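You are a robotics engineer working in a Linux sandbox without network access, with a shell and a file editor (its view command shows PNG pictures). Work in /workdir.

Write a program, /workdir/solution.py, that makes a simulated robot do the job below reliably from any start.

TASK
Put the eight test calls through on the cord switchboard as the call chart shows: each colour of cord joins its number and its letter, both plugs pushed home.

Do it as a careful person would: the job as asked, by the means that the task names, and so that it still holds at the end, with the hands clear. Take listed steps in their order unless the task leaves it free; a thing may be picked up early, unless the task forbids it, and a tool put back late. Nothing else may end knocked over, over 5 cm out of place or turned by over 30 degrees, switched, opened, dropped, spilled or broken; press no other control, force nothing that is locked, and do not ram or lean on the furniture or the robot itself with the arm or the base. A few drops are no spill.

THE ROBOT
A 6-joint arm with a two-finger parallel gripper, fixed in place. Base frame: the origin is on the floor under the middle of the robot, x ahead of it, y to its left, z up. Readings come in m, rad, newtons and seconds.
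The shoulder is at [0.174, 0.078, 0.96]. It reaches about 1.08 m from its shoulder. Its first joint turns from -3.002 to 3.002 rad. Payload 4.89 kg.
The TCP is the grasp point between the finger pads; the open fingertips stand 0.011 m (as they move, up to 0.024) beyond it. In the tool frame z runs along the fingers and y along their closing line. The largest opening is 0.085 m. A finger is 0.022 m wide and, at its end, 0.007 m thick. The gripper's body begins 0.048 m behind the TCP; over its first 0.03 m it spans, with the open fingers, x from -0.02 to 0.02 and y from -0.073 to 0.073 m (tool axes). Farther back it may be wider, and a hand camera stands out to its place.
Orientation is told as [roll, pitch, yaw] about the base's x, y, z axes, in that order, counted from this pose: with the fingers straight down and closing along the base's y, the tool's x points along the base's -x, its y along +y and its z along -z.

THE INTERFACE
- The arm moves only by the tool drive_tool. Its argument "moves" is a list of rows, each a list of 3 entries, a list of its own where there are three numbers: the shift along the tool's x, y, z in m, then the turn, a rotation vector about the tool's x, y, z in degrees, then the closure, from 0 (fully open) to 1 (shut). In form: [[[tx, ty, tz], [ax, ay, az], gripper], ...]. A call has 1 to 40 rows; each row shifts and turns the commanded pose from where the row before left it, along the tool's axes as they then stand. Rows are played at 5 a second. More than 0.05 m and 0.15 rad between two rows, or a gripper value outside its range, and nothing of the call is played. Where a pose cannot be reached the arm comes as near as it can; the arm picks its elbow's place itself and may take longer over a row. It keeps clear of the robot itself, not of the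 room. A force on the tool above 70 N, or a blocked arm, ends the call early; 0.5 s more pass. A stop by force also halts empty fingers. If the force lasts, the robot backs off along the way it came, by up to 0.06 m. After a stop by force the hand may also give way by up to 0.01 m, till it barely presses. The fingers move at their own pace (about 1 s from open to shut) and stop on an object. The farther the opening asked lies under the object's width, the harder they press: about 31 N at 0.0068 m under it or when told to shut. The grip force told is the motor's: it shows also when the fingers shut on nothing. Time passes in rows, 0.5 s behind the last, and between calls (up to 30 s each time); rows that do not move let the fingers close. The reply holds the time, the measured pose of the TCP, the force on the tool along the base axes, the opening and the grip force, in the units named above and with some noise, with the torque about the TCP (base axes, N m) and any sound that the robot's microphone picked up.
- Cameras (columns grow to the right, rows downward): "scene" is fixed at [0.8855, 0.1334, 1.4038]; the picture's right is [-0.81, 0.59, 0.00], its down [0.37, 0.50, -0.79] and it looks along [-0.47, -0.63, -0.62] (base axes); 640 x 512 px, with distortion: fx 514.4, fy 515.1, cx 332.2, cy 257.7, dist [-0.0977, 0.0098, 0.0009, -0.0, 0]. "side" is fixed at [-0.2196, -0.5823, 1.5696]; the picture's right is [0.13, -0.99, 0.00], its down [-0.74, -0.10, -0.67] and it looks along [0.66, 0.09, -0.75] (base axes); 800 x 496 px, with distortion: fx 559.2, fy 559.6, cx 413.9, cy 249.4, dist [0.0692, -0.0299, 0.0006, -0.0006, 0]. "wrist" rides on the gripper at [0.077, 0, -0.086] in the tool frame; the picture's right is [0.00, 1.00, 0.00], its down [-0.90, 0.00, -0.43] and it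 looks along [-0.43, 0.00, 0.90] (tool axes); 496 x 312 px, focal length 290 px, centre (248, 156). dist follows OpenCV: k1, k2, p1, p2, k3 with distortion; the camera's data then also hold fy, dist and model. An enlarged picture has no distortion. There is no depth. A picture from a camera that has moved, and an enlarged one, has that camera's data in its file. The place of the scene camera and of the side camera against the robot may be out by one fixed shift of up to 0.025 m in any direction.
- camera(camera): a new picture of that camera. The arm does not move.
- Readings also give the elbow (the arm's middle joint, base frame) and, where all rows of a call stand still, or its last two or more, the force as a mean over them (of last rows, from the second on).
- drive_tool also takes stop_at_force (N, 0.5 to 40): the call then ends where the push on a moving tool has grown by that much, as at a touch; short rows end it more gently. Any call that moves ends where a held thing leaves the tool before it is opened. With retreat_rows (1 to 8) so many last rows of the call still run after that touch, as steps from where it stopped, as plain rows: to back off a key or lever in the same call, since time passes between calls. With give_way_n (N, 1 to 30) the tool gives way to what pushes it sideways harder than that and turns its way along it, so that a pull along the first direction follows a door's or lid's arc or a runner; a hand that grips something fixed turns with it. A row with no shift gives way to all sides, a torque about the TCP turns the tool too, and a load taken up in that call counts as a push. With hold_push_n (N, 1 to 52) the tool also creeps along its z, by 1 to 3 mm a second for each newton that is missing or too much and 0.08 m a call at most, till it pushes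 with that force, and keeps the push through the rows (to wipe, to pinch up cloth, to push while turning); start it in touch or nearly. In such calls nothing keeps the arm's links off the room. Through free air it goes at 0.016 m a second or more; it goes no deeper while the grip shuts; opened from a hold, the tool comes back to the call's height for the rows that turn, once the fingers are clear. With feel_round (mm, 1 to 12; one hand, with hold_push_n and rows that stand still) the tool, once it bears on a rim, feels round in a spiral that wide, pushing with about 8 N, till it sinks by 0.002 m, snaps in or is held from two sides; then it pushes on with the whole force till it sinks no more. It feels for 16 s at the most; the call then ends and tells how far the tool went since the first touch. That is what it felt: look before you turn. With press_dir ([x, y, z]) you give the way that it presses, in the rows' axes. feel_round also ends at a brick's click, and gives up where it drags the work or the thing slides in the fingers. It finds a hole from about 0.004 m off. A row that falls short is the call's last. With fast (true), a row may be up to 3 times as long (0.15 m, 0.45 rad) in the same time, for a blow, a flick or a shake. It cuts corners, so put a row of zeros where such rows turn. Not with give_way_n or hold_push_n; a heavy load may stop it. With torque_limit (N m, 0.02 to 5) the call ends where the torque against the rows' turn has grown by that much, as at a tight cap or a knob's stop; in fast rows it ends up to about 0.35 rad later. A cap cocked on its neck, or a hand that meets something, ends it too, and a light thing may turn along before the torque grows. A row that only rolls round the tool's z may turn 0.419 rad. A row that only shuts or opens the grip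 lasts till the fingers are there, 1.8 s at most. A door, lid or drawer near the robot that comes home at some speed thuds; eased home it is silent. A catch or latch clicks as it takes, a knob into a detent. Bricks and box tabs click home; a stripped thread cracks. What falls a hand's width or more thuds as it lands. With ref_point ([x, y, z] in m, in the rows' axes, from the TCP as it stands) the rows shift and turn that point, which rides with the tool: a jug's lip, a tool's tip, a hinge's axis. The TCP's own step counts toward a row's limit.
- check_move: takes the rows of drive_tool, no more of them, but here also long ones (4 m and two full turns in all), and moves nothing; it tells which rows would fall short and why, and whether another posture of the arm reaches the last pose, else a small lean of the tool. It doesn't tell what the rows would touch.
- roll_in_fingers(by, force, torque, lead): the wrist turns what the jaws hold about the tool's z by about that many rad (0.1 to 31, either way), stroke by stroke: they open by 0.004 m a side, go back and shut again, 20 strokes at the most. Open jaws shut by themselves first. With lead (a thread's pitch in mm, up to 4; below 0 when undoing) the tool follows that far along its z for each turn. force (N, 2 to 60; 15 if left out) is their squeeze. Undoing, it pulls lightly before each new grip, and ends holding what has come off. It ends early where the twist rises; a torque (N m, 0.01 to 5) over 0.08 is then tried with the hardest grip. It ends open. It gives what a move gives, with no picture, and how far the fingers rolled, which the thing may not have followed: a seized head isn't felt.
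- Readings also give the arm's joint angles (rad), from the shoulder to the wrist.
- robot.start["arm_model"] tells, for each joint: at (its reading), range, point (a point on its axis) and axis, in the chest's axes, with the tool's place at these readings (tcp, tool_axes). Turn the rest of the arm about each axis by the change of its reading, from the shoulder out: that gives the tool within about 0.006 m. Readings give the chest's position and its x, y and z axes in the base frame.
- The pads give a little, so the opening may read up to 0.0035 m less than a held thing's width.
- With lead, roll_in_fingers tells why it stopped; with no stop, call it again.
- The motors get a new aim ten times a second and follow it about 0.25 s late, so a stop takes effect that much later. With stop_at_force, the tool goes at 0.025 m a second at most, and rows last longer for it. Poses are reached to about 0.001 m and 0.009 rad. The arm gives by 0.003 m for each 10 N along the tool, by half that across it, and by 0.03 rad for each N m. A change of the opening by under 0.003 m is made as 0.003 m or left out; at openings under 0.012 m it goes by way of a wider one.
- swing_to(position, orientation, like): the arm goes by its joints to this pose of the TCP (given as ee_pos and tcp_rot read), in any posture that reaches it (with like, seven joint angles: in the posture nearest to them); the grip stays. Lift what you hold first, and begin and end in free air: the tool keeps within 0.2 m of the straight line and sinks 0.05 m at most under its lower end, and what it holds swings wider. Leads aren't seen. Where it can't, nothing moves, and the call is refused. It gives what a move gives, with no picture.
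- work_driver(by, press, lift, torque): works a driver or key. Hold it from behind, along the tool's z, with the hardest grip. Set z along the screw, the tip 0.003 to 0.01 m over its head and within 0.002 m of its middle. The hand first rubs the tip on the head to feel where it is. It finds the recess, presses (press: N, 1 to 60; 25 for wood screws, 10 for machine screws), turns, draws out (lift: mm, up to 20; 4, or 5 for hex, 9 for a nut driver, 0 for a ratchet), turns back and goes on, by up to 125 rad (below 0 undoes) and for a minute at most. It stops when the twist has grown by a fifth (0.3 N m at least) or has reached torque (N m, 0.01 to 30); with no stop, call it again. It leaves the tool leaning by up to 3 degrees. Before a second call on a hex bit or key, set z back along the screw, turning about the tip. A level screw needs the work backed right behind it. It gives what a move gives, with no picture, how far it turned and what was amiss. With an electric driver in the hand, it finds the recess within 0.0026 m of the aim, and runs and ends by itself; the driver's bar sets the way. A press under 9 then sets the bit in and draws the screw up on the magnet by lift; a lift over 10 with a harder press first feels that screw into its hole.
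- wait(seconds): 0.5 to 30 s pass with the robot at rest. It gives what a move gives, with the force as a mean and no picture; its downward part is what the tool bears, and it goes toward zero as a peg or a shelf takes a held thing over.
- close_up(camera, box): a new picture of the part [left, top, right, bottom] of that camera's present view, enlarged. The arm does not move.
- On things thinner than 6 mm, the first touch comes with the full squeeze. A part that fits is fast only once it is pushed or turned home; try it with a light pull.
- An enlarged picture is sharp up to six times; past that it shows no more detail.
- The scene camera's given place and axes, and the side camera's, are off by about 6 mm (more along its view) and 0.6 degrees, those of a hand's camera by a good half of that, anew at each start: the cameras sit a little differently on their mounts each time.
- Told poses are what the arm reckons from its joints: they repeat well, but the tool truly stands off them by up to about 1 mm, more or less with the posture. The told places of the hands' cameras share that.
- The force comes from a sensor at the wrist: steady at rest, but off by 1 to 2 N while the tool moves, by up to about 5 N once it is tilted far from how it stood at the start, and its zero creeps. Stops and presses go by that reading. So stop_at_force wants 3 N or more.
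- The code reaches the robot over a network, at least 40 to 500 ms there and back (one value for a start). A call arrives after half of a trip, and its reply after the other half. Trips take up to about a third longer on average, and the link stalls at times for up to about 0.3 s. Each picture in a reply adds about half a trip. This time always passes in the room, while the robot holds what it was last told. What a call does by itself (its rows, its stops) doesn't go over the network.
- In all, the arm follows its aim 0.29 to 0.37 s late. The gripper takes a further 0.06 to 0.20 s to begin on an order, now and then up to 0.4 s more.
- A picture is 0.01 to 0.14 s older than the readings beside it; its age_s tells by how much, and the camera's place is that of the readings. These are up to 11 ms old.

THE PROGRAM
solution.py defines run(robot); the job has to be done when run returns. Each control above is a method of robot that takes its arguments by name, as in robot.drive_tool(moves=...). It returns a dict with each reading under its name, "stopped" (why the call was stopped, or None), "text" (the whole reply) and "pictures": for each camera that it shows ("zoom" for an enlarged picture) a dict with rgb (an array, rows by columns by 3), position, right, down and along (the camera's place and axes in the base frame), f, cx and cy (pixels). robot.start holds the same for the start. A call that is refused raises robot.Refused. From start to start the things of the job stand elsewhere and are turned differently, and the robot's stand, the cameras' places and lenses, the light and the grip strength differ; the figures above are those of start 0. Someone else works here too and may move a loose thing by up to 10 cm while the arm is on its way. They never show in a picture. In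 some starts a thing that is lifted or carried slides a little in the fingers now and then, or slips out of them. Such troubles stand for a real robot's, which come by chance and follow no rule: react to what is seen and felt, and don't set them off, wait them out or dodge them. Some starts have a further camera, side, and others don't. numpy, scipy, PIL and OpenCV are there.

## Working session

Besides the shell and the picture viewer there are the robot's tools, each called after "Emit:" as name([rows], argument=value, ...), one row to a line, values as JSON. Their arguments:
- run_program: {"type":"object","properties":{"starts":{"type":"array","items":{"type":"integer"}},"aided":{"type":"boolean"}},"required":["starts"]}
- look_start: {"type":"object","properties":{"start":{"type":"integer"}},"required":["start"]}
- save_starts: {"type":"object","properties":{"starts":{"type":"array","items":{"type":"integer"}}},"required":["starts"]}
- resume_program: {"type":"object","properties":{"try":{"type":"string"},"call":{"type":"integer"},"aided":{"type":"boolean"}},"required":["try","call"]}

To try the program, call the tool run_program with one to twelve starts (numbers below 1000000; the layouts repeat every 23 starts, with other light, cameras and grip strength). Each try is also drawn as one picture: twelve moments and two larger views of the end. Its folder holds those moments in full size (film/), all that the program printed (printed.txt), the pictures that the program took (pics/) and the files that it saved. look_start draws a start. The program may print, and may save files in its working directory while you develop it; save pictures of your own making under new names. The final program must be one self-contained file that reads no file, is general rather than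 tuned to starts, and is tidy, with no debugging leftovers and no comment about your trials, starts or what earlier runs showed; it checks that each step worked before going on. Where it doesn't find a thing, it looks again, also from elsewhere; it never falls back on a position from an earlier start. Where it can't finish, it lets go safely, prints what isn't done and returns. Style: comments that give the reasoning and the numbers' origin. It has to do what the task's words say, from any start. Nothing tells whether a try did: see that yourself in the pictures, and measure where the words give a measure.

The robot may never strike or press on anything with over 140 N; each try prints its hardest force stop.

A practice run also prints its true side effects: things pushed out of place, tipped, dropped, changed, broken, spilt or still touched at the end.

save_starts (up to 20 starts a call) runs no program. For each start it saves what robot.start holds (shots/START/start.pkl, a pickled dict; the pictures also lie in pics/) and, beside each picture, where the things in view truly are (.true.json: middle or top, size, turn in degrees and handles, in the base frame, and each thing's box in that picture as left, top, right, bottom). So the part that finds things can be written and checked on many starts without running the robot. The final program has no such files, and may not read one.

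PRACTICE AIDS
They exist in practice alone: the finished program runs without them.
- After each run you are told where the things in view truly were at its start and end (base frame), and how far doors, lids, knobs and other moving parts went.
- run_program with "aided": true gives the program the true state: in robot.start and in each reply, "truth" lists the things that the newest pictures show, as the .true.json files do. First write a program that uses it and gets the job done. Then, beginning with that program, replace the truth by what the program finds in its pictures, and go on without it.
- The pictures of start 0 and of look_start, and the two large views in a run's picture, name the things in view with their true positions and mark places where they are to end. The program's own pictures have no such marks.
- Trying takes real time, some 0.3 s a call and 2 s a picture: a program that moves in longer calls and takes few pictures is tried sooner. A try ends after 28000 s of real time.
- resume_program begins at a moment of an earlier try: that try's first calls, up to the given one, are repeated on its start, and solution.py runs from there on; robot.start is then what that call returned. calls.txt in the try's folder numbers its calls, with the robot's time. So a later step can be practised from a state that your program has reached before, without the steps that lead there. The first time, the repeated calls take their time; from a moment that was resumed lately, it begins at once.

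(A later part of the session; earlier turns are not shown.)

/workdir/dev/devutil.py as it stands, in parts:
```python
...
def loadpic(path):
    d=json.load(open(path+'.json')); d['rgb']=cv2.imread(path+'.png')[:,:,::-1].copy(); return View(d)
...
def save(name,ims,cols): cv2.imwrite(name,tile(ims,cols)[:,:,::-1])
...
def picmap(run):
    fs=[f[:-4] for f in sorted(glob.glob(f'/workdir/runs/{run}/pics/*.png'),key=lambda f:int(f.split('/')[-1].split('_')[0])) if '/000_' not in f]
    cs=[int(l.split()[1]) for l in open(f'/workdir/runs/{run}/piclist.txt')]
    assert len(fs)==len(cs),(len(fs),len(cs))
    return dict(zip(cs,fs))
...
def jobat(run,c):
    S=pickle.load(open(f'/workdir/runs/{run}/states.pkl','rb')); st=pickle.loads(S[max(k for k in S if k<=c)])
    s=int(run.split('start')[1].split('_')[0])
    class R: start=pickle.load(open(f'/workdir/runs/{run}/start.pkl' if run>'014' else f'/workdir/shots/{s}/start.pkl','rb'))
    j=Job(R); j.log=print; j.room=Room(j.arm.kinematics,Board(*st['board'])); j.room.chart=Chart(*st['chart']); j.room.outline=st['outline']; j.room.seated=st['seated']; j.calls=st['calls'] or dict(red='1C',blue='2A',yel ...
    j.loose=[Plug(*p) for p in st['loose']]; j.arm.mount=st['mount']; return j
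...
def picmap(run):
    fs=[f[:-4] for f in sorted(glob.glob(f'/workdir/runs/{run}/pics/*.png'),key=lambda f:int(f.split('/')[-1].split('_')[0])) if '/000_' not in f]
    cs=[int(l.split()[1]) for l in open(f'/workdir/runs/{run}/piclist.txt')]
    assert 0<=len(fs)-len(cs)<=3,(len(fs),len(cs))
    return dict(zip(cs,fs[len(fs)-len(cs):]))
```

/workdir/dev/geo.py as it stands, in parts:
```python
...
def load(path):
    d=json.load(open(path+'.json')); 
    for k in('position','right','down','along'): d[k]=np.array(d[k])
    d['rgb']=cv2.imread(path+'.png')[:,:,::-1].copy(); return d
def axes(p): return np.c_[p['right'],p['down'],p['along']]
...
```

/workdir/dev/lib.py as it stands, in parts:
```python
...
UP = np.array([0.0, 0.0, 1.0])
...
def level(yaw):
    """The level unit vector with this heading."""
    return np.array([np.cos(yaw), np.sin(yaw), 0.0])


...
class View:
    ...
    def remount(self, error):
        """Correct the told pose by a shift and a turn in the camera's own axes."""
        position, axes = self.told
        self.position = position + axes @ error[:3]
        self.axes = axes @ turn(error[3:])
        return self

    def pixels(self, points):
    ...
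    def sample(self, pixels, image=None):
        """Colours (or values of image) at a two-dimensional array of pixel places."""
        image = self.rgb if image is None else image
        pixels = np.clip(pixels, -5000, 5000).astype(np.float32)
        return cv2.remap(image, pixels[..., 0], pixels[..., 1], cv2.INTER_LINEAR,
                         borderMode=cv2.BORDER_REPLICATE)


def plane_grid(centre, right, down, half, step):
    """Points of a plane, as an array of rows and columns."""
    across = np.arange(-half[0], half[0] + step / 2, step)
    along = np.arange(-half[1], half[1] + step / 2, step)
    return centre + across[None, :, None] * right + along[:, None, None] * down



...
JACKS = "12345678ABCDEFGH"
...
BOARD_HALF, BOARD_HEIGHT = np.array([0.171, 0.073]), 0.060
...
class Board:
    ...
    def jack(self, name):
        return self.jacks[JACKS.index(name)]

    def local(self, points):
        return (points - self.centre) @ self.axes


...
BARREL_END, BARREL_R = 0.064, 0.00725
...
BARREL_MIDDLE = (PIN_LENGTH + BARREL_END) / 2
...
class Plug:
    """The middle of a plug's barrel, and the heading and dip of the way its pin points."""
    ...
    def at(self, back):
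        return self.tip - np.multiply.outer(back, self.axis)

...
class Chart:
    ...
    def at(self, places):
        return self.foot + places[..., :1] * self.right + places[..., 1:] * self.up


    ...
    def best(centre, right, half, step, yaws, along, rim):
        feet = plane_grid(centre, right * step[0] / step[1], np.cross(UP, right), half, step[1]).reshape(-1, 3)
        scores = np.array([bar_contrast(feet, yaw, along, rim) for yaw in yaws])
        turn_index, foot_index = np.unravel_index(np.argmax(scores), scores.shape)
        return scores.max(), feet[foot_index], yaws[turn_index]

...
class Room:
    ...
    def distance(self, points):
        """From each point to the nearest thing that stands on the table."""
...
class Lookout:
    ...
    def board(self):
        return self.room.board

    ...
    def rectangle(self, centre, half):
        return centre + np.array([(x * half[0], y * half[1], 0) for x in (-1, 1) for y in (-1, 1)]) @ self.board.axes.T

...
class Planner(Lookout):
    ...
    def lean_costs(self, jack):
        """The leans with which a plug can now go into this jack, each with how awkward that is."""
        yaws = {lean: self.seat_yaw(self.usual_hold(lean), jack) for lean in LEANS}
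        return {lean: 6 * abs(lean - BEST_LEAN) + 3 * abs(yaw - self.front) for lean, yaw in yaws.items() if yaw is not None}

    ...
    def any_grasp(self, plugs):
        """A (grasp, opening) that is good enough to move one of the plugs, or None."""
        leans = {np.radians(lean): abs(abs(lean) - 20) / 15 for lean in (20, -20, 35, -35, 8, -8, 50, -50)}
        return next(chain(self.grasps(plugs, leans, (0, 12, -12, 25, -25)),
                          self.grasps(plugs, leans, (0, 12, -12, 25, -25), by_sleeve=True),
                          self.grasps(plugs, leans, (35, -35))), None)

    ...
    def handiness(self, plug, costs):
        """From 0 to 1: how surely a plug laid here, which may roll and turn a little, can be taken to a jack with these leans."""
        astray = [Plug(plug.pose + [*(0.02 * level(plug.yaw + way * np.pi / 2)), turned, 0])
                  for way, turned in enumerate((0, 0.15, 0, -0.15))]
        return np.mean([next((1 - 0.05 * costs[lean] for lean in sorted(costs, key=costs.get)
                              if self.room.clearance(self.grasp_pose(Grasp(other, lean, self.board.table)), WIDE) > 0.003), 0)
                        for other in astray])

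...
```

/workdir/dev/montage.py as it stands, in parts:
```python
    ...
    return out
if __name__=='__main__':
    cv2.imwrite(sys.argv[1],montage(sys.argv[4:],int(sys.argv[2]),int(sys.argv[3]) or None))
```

View /workdir/runs/029_start37/film.png

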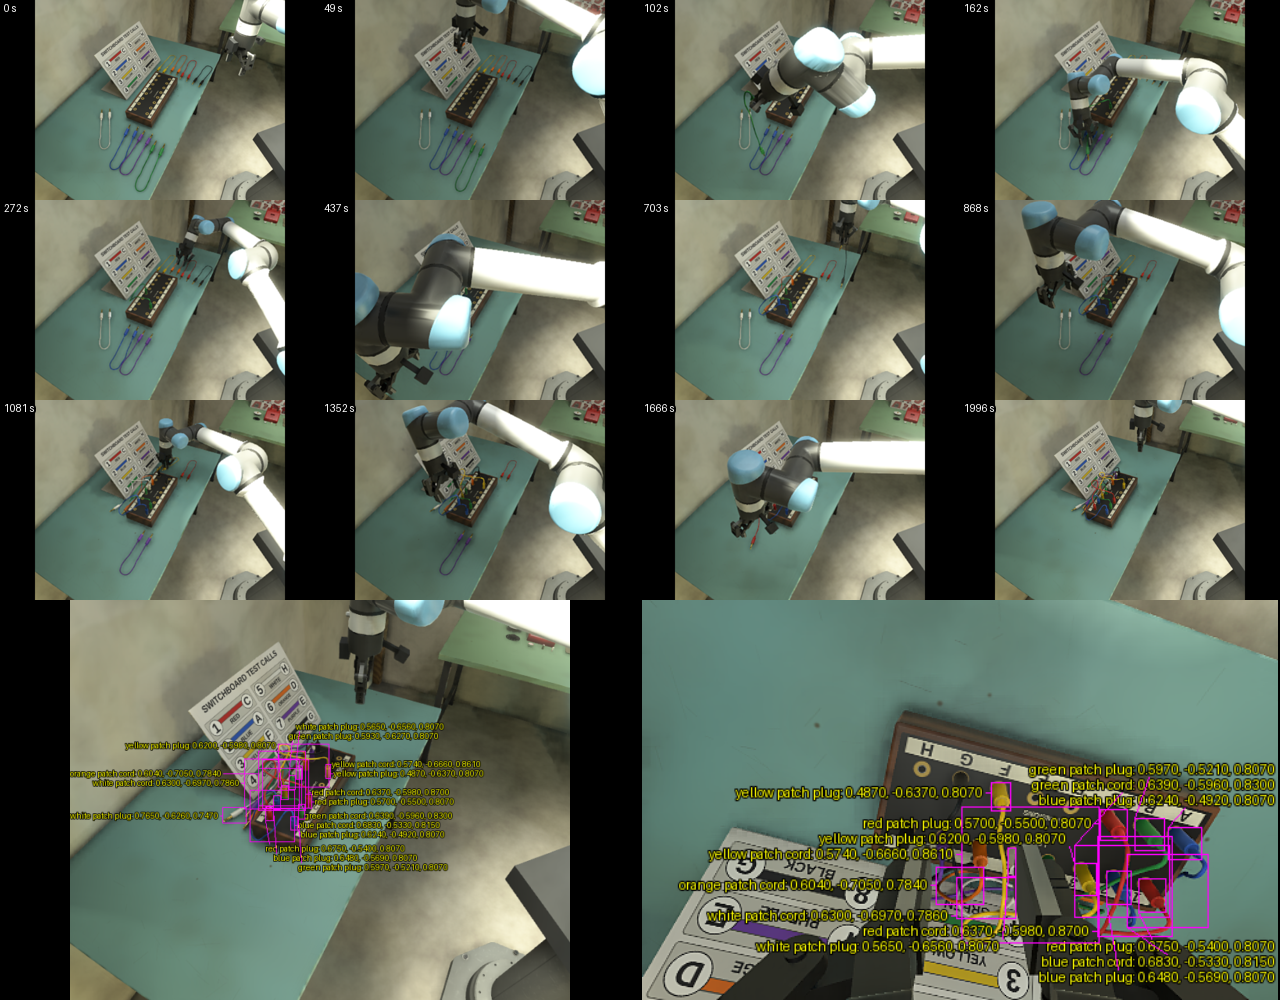

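```bash
cd /workdir/dev; cat > t41.py <<'EOF'
from devutil import *
import sys,time
def draw(j,extra=(),S=700):
    im=np.full((int(0.8*S),int(1.1*S),3),255,np.uint8)
    def px(p):
        q=j.board.local(np.append(p[:2],0.8))[:2]; return (int((0.55-q[0])*S),int((q[1]+0.45)*S))
    cv2.polylines(im,[np.array([px(p) for p in j.room.outline[:,0]])],True,(0,150,150),1)
    cv2.polylines(im,[np.array([px(p) for p in j.rectangle(j.board.centre,BOARD_HALF)[[0,1,3,2]]])],True,(90,50,0),2)
    c=j.room.chart; cv2.polylines(im,[np.array([px(c.at(np.array(p))) for p in ((-.211,0),(.211,0),(.211,.302),(-.211,.302))])],True,(100,100,100),2)
    for n in JACKS:
        cv2.circle(im,px(j.board.jack(n)),5,(0,0,0),-1 if n in j.room.seated else 1)
    cv2.circle(im,px(j.arm.kinematics.foot),10,(0,0,255),2)
    for p in j.loose: cv2.line(im,px(p.tip),px(p.at(0.074)),(0,0,0),3); cv2.circle(im,px(p.tip),4,(200,150,0),-1)
    for p,col in extra: cv2.line(im,px(p.tip),px(p.at(0.074)),col,2)
    return im
if __name__=='__main__':
    run=sys.argv[1]; ims=[]
    for spec in sys.argv[2:]:
        c,colour,first,second=spec.split(',')
        j=jobat(run,int(c)); j.room.seated[first]=colour; costs=j.lean_costs(second); ex=[]
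        j.loose=[p for p in j.loose if p.colour!=colour]
        for yaw in j.board.yaw+np.radians(np.arange(0,360,7.5)):
            for reach in (0.2,0.25):
                pl=Plug([*(j.board.jack(first)-(BOARD_HEIGHT-BARREL_R)*UP+(reach-BARREL_MIDDLE)*level(yaw)),yaw,0],colour)
                if j.room.distance(pl.middle)<0.005: continue
                h=j.handiness(pl,costs); a=j.any_grasp([pl]) is not None
                ex.append((pl,(0,170,0) if h>0.3 else (0,120,255) if a else (255,0,0)))
        ims.append(draw(j,ex)); cv2.putText(ims[-1],spec,(3,14),0,0.5,(0,0,0),1)
    save('m0.png',ims,2)
EOF
time python3 t41.py 029_start37 120,orange,6,D 120,orange,D,6 379,white,5,H 379,white,H,5
```

```text
real	0m6.631s
user	0m6.780s
sys	0m0.040s
```

View /workdir/dev/m0.png

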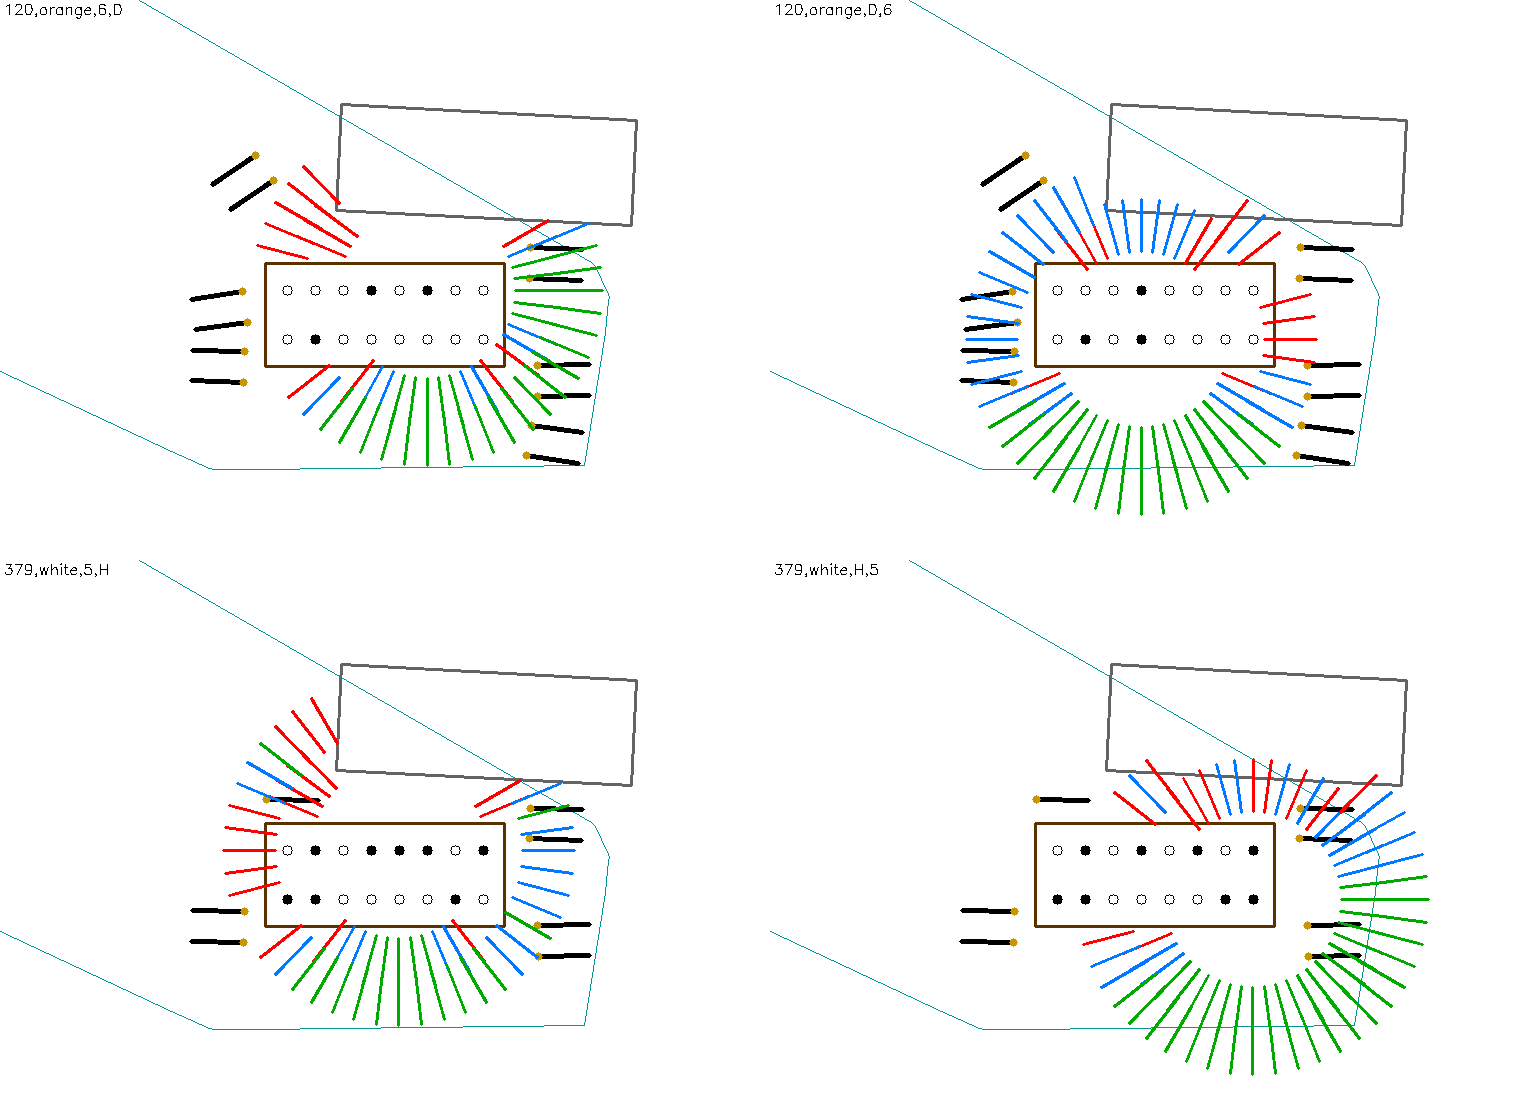

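```bash
cd /workdir/dev; cat > t42.py <<'EOF'
from devutil import *
import sys
ims=[]
for run in sys.argv[1:]:
    m=picmap(run); S=pickle.load(open(f'../runs/{run}/states.pkl','rb'))
    c0=min(k for k in S if pickle.loads(S[k])['outline'] is not None); j=jobat(run,c0)
    grid=plane_grid(j.board.centre-BOARD_HEIGHT*UP,-j.board.axes[:,0],j.board.axes[:,1],(0.75,0.55),0.003)
    im=np.zeros(grid.shape,np.float32); best=np.ones(grid.shape[:2])
    for c,f in m.items():
        if c<=c0 and c>20 and f.endswith('wrist'):
            v=loadpic(f).remount(j.arm.mount); p=v.pixels(grid); off=abs(2*p/v.size-1).max(-1); b=off<best; im[b]=v.sample(p)[b]; best[b]=off[b]
    px=lambda p:(int((0.75-j.board.local(np.append(p,0))[0])/0.003),int((0.55+j.board.local(np.append(p,0))[1])/0.003))
    cv2.polylines(im,[np.array([px(p) for p in j.room.outline[:,0]])],True,(255,0,255),1)
    cv2.putText(im,run,(3,14),0,0.5,(255,255,0),1); ims.append(im)
save('m0.png',ims,3)
EOF
python3 t42.py 029_start{37,26,28,29,30,31,33,34,36,39,48,38}
```

```text
(no output)
```

View /workdir/dev/m0.png

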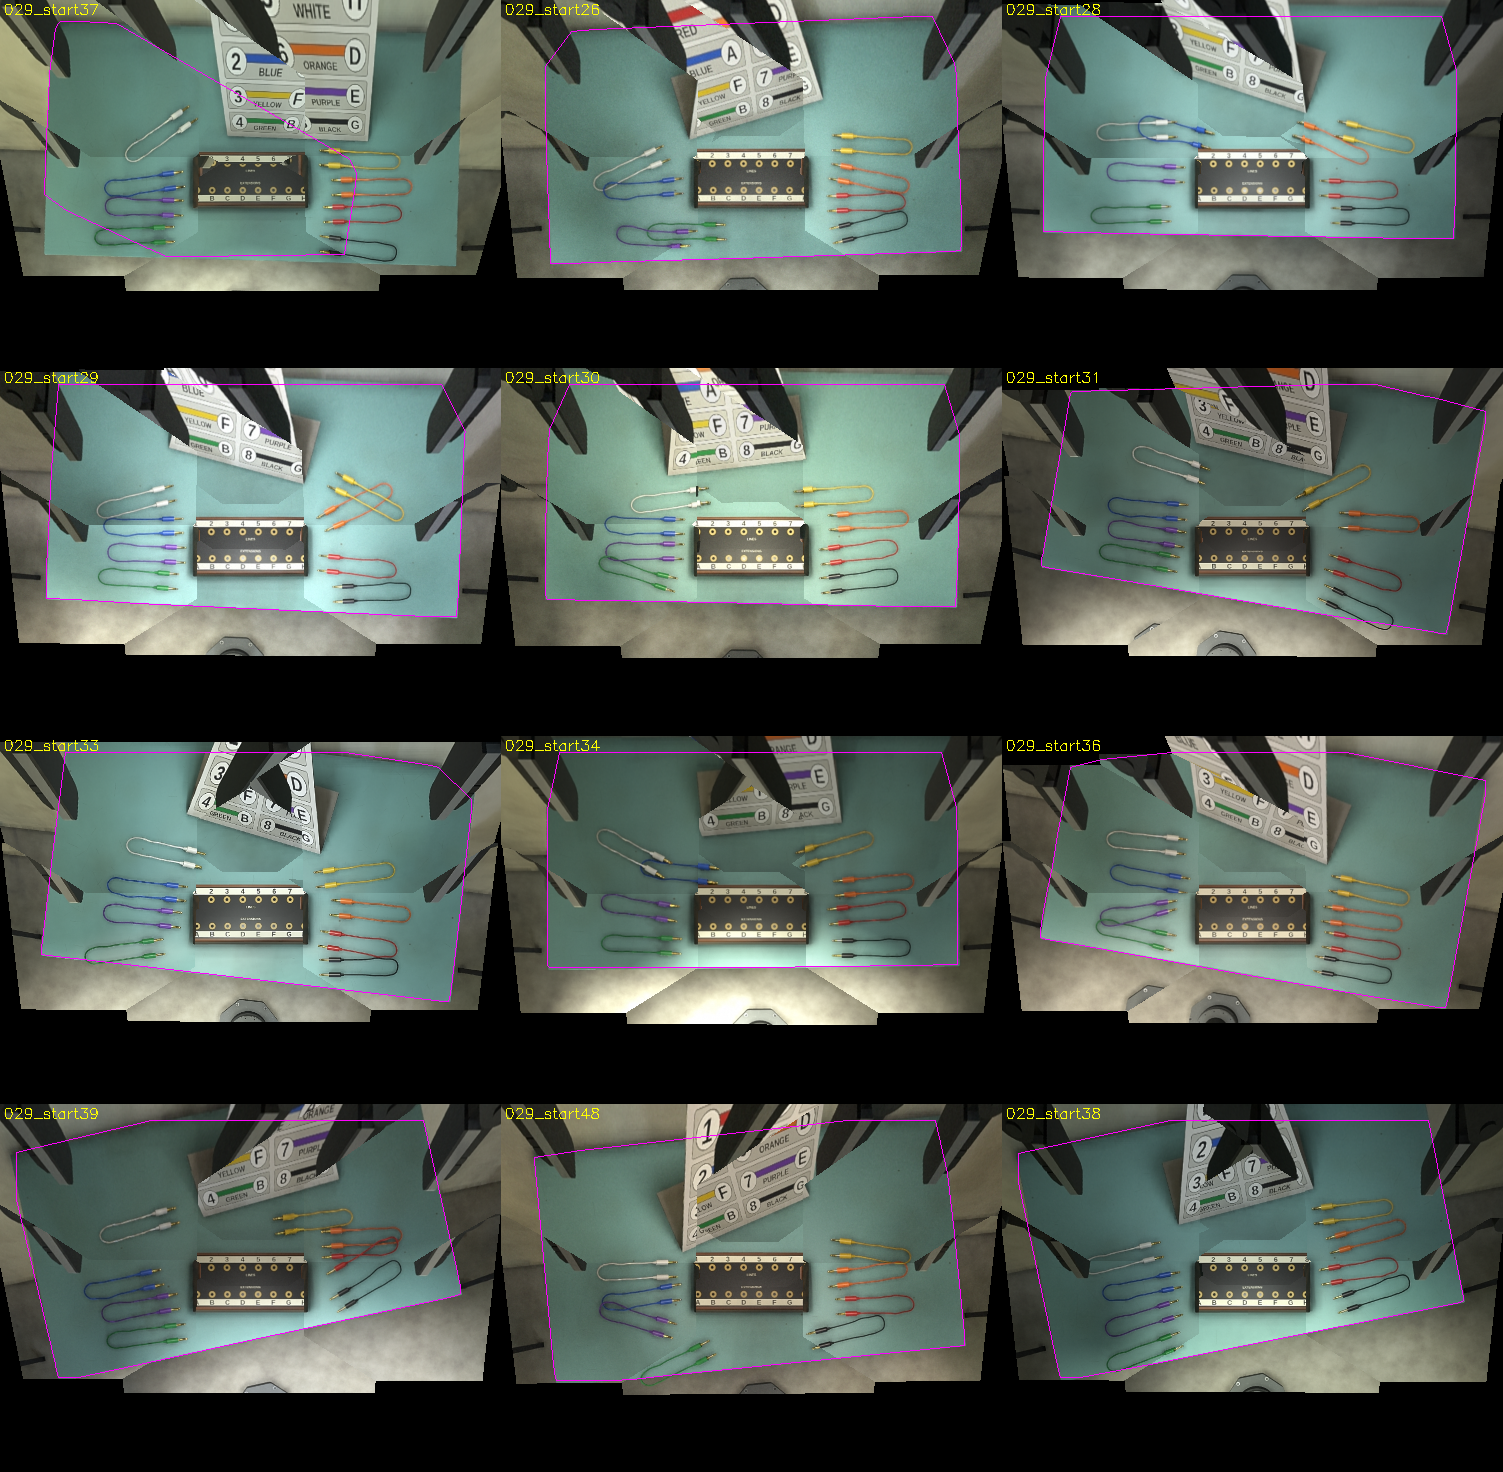

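```bash
cd /workdir/dev; grep -v "raise\|furniture" ../runs/029_start34/log.txt | sed 's/np.float64//g' | cut -c1-135 | awk '/MISS/&&!f{f=1; for(i=NR-8;i<NR;i++) print b[i]} {b[NR]=$0} f&&n++<48'
```

```text
[286 t616] survey red0.79 red0.77 blu0.75 blu0.75 yel0.72 yel0.69 whi0.69 whi0.68 pur0.78 pur0.78 covered {'blue'}
[290 t624] located white [([0.237, -0.166], 154, 0), ([0.261, -0.123], 151, 0)]
[290 t624] plans [('5', (0.54), [0.11, -0.25]), ('H', (0.41), [-0.39, 0.06])]
[290 t624] direct H [14.0, 8.0] 0.03
[295 t637] pregrasp [0.73, 1.0, 0.0] 0.4 q 0.87
[298 t643] grip 0.0144 33.1
[304 t667]   gauge [0.71, 0.71, 0.76] [0.97, -2.01, -1.2] nod -0.5 true [-0.0, 0.0, 0.0]
[310 t683]   gauge [0.71, 0.71, 0.71] [2.93, -2.6, -1.14] nod 0.6 true [-0.2, -0.4, -0.6]
[311 t687] MISS 1.4 ring None
[316 t692]   gauge [0.76] [3.3, -2.46, -0.95] nod 1.2 true [0.5, -0.3, -0.5]
[317 t696] MISS 1.3 ring None
[322 t701]   gauge [0.76] [4.71, -2.82, -0.97] nod 2.3 true [0.6, -0.1, -0.7]
[323 t704] MISS 0.1 ring None
[328 t709]   gauge [0.81] [4.28, -2.33, -0.93] nod 1.8 true [0.2, -0.6, -1.1]
[329 t712] MISS 1.0 ring None
[334 t717]   gauge [0.71, 0.71, 0.71] [4.15, -3.17, -0.69] nod 2.3 true [0.2, -0.3, -0.3]
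[335 t721] MISS -0.3 ring None
[340 t726]   gauge [0.52, 0.52, 0.52] [4.15, -3.17, -0.69] nod 2.3 true [0.8, -0.1, -0.3]
[341 t730] MISS -0.1 ring None
[346 t734]   gauge [0.67, 0.52, 0.62] [5.01, -3.62, -0.83] nod 3.6 true [-0.1, 0.2, -1.0]
[347 t738] MISS 0.1 ring None
[352 t743]   gauge [0.62, 0.57, 0.62] [4.97, -3.56, -1.22] nod 3.6 true [-0.2, 0.1, -1.6]
[353 t747] MISS 0.2 ring None
[355 t749] SETBACK white the pin does not find the jack
[367 t778] located white []
[385 t814] survey red0.80 red0.79 blu0.75 blu0.72 yel0.72 yel0.70 whi0.50 whi0.37 pur0.80 pur0.80 covered {'white', 'blue'}
[385 t814] SETBACK white no loose white plug in sight
[393 t828] located white []
[411 t868] survey red0.81 red0.77 blu0.74 blu0.68 yel0.71 yel0.69 whi0.53 whi0.38 pur0.80 pur0.79 covered {'blue'}
[411 t868] SETBACK white no loose white plug in sight
[419 t881] located white []
[437 t920] survey red0.75 red0.74 blu0.71 blu0.62 yel0.69 yel0.65 whi0.41 pur0.77 pur0.76 covered {'white', 'blue'}
[437 t920] SETBACK white no loose white plug in sight
[459 t967] survey red0.81 red0.78 blu0.74 blu0.70 yel0.68 yel0.68 whi0.52 whi0.44 pur0.80 pur0.79 covered {'white', 'blue'}
[463 t977] located yellow [([-0.129, -0.196], 17, 0), ([-0.142, -0.154], 17, 0)]
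[463 t977] plans [('3', (0.44), [-0.12, -0.21]), ('F', (0.2), [-0.06, -0.22])]
[463 t977] fetch [-20.0, 0.0] 0.03 
[463 t977] fetch to [-0.13, -0.14] -3
[468 t987] pregrasp [0.62, -0.68, 0.0] -0.0 q 0.87
[471 t992] grip 0.0144 32.4
[483 t1026] located yellow [([-0.133, -0.141], -2, 2), ([-0.126, -0.205], 3, 1)]
[483 t1026] plans [('3', (0.44), [-0.12, -0.21]), ('F', (0.2), [-0.06, -0.22])]
[483 t1026] direct 3 [50.0, 0.0] 0.03
[489 t1041] pregrasp [-0.11, -1.22, 0.0] 0.2 q 0.93
[492 t1046] grip 0.0144 32.8
[497 t1070]   gauge [0.71, 0.71, 0.71] [0.35, -1.43, -1.27] nod -0.9 true [-0.7, 0.4, 0.9]
[503 t1086]   gauge [0.81] [-0.87, -1.35, -1.5] nod -1.3 true [-0.6, 0.2, 0.6]
[504 t1090] enter 10.7 ring [-0.12, 0.3]
[505 t1092] push 33.1 26 snap lean 50
[512 t1103]   touch 3 [0.34, 0.45, -0.42] None 0.0084
[521 t1124] located yellow [([-0.092, -0.185], -154, 0)]
[521 t1124] direct F [35.0, 0.0] 0.03
[527 t1140] pregrasp [0.18, 0.4, 0.0] -0.2 q 0.95
[530 t1146] grip 0.0147 32.6
[533 t1159]   gauge [0.9] [-0.83, -0.27, -0.56] nod 0.1 true [0.0, 0.6, -0.7]
[539 t1175]   gauge [0.86] [-0.94, 0.01, -0.61] nod 0.1 true [-0.1, 0.2, 0.8]
```

```bash
cd /workdir/dev; ls; wc -l src/*; cat build.sh; cat order.py; cat dbg.py; ls /workdir; ls /workdir/runs 2>/dev/null | tail -20
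```

```text
bound.pkl
build.sh
dbg.py
devutil.py
exp1.py
exp10.py
exp11.py
exp12.py
exp2.py
exp3.py
exp4.py
exp5.py
exp6.py
exp7.py
exp8.py
exp9.py
expcommon.py
gb.npz
geo.py
held.py
heldfit.pkl
hover.pkl
lib.py
m0.png
m1.png
m2.png
m4.png
montage.py
old
order.py
pm.py
resume.py
src
t1.py
t10.py
t11.py
t12.py
t13.py
t14.py
t15.py
t16.py
t17.py
t18.py
t19.py
t2.py
t20.py
t21.py
t22.py
t23.py
t24.py
t25.py
t26.py
t3.py
t30.py
t31.py
t32.py
t33.py
t34.py
t35.py
t36.py
t37.py
t38.py
t4.py
t40.py
t41.py
t42.py
t5.py
t6.py
t7.py
t8.py
t9.py
tiles.pkl
tr.sh
  140 src/a_head.py
  152 src/b_board.py
  175 src/c_arm.py
  340 src/d_plug.py
   83 src/e_chart.py
  168 src/f_room.py
  250 src/g_lookout.py
  158 src/h_plan.py
  379 src/i_job.py
 1845 total
#!/bin/bash
# usage: build.sh files...
cd /workdir/dev
cat src/[a-y]_*.py > lib.py
cat lib.py "$@" > ../solution.py
python3 -m py_compile ../solution.py; rm -rf ../__pycache__
FILM=True; PATIENCE=8

import pickle, time, traceback
np.set_printoptions(precision=2,suppress=True,linewidth=200)
LOG=open('log.txt','w'); CALLS=[0]; SETB=[]; TRUTH=[None]; CNT=Counter()
def _log(self,*a):
    print('[%d t%.0f]'%(CALLS[0],self.arm.reading['t']),*[x.round(2).tolist() if isinstance(x,np.ndarray) else x for x in a],file=LOG,flush=True)
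    if a[0]=='SETBACK': SETB.append('%s:%s'%(str(a[1])[:3],str(a[2]).replace('the ','')[:16]))
    if a[0] in('MISS','PRESS','fetch','SNAG','  reseat','  SHAKE stopped'): CNT[a[0]]+=1
    if self.room and self.room.chart:
        STATES[CALLS[0]]=pickle.dumps(dict(board=self.board.pose,mount=self.arm.mount,chart=(*self.room.chart.foot,self.room.chart.yaw),outline=self.room.outline,seated=self.room.seated,calls=self.calls,loose=[(p.pose,p.colour) for p in self.loose]))
STATES={}
Lookout.log=_log
Job.shares=[]
def _lg(self,planned,hold,jack):
    arm=self.arm; tip=arm.position+arm.axes@hold.tip; mid=tip-0.037*arm.axes@hold.axis; t=''
    for th in TRUTH[0] or []:
        if 'plug' in th['name'] and np.linalg.norm(np.array(th['centre'])-mid)<0.015: t=('true',(arm.axes.T@(np.array(th['centre'])-mid)*1000).round(1).tolist())
    self.log('  gauge',[float(x) for x in Job.shares],arm.axes@(hold.tip-planned.tip)@self.board.axes*1000,'nod %.1f'%np.degrees(np.arctan2(hold.axis[2],hold.axis[0])-planned.lean),*t); Job.shares.clear()
Job.log_gauge=_lg
def _film(self,X,half=0.25):
    if FILM:
        self.arm.zoom(np.vstack([around(X,half),X+UP*half*0.6,X-UP*half*0.4]),'scene')
Lookout.film=_film
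class Counting:
    def __init__(s,r): s.r=r; s.start=r.start; s.Refused=r.Refused; s.pics={}
    def __getattr__(s,n):
        f=getattr(s.r,n)
        def g(**k):
            CALLS[0]+=1; out=f(**k)
            if n in('camera','close_up'): print('   pic',CALLS[0],k['camera'],file=PICS,flush=True); TRUTH[0]=out.get('truth')
            if n=='drive_tool':
                st=out['stopped'] and 'as much as was asked' not in out['stopped']
                if st or 'out of reach' in out['text'] or out.get('heard') not in (None,'snap',['snap']) or np.linalg.norm(out['wrist_force'])>13 and 'stop_at_force' not in k:
                    print('   call',CALLS[0],str(out['stopped'])[:90],'REACH' if 'out of reach' in out['text'] else '',out.get('heard'),out['wrist_force'],out['width'],file=LOG,flush=True)
            return out
        return g
PICS=open('piclist.txt','w')
_run=run; JOBS=[]; _init=Job.__init__
def _i(self,r): _init(self,r); JOBS.append(self)
Job.__init__=_i
def run(robot):
    pickle.dump({k:v for k,v in robot.start.items() if k!='truth'},open('start.pkl','wb'))
    try: _run(Counting(robot))
    except Exception: traceback.print_exc(limit=-3)
    finally:
        pickle.dump(STATES,open('states.pkl','wb')); job=JOBS[0]
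        print(len(job.room.seated),'t%.0f'%job.arm.reading['t'],dict(CNT),len(SETB),SETB[:5])
dev
pics
runs
shots
solution.py
start0
021_start27
022_start27
023_start27
024_start27
025_start27
026_start27
027_start27
028_start27
029_start26
029_start28
029_start29
029_start30
029_start31
029_start33
029_start34
029_start36
029_start37
029_start38
029_start39
029_start48
```

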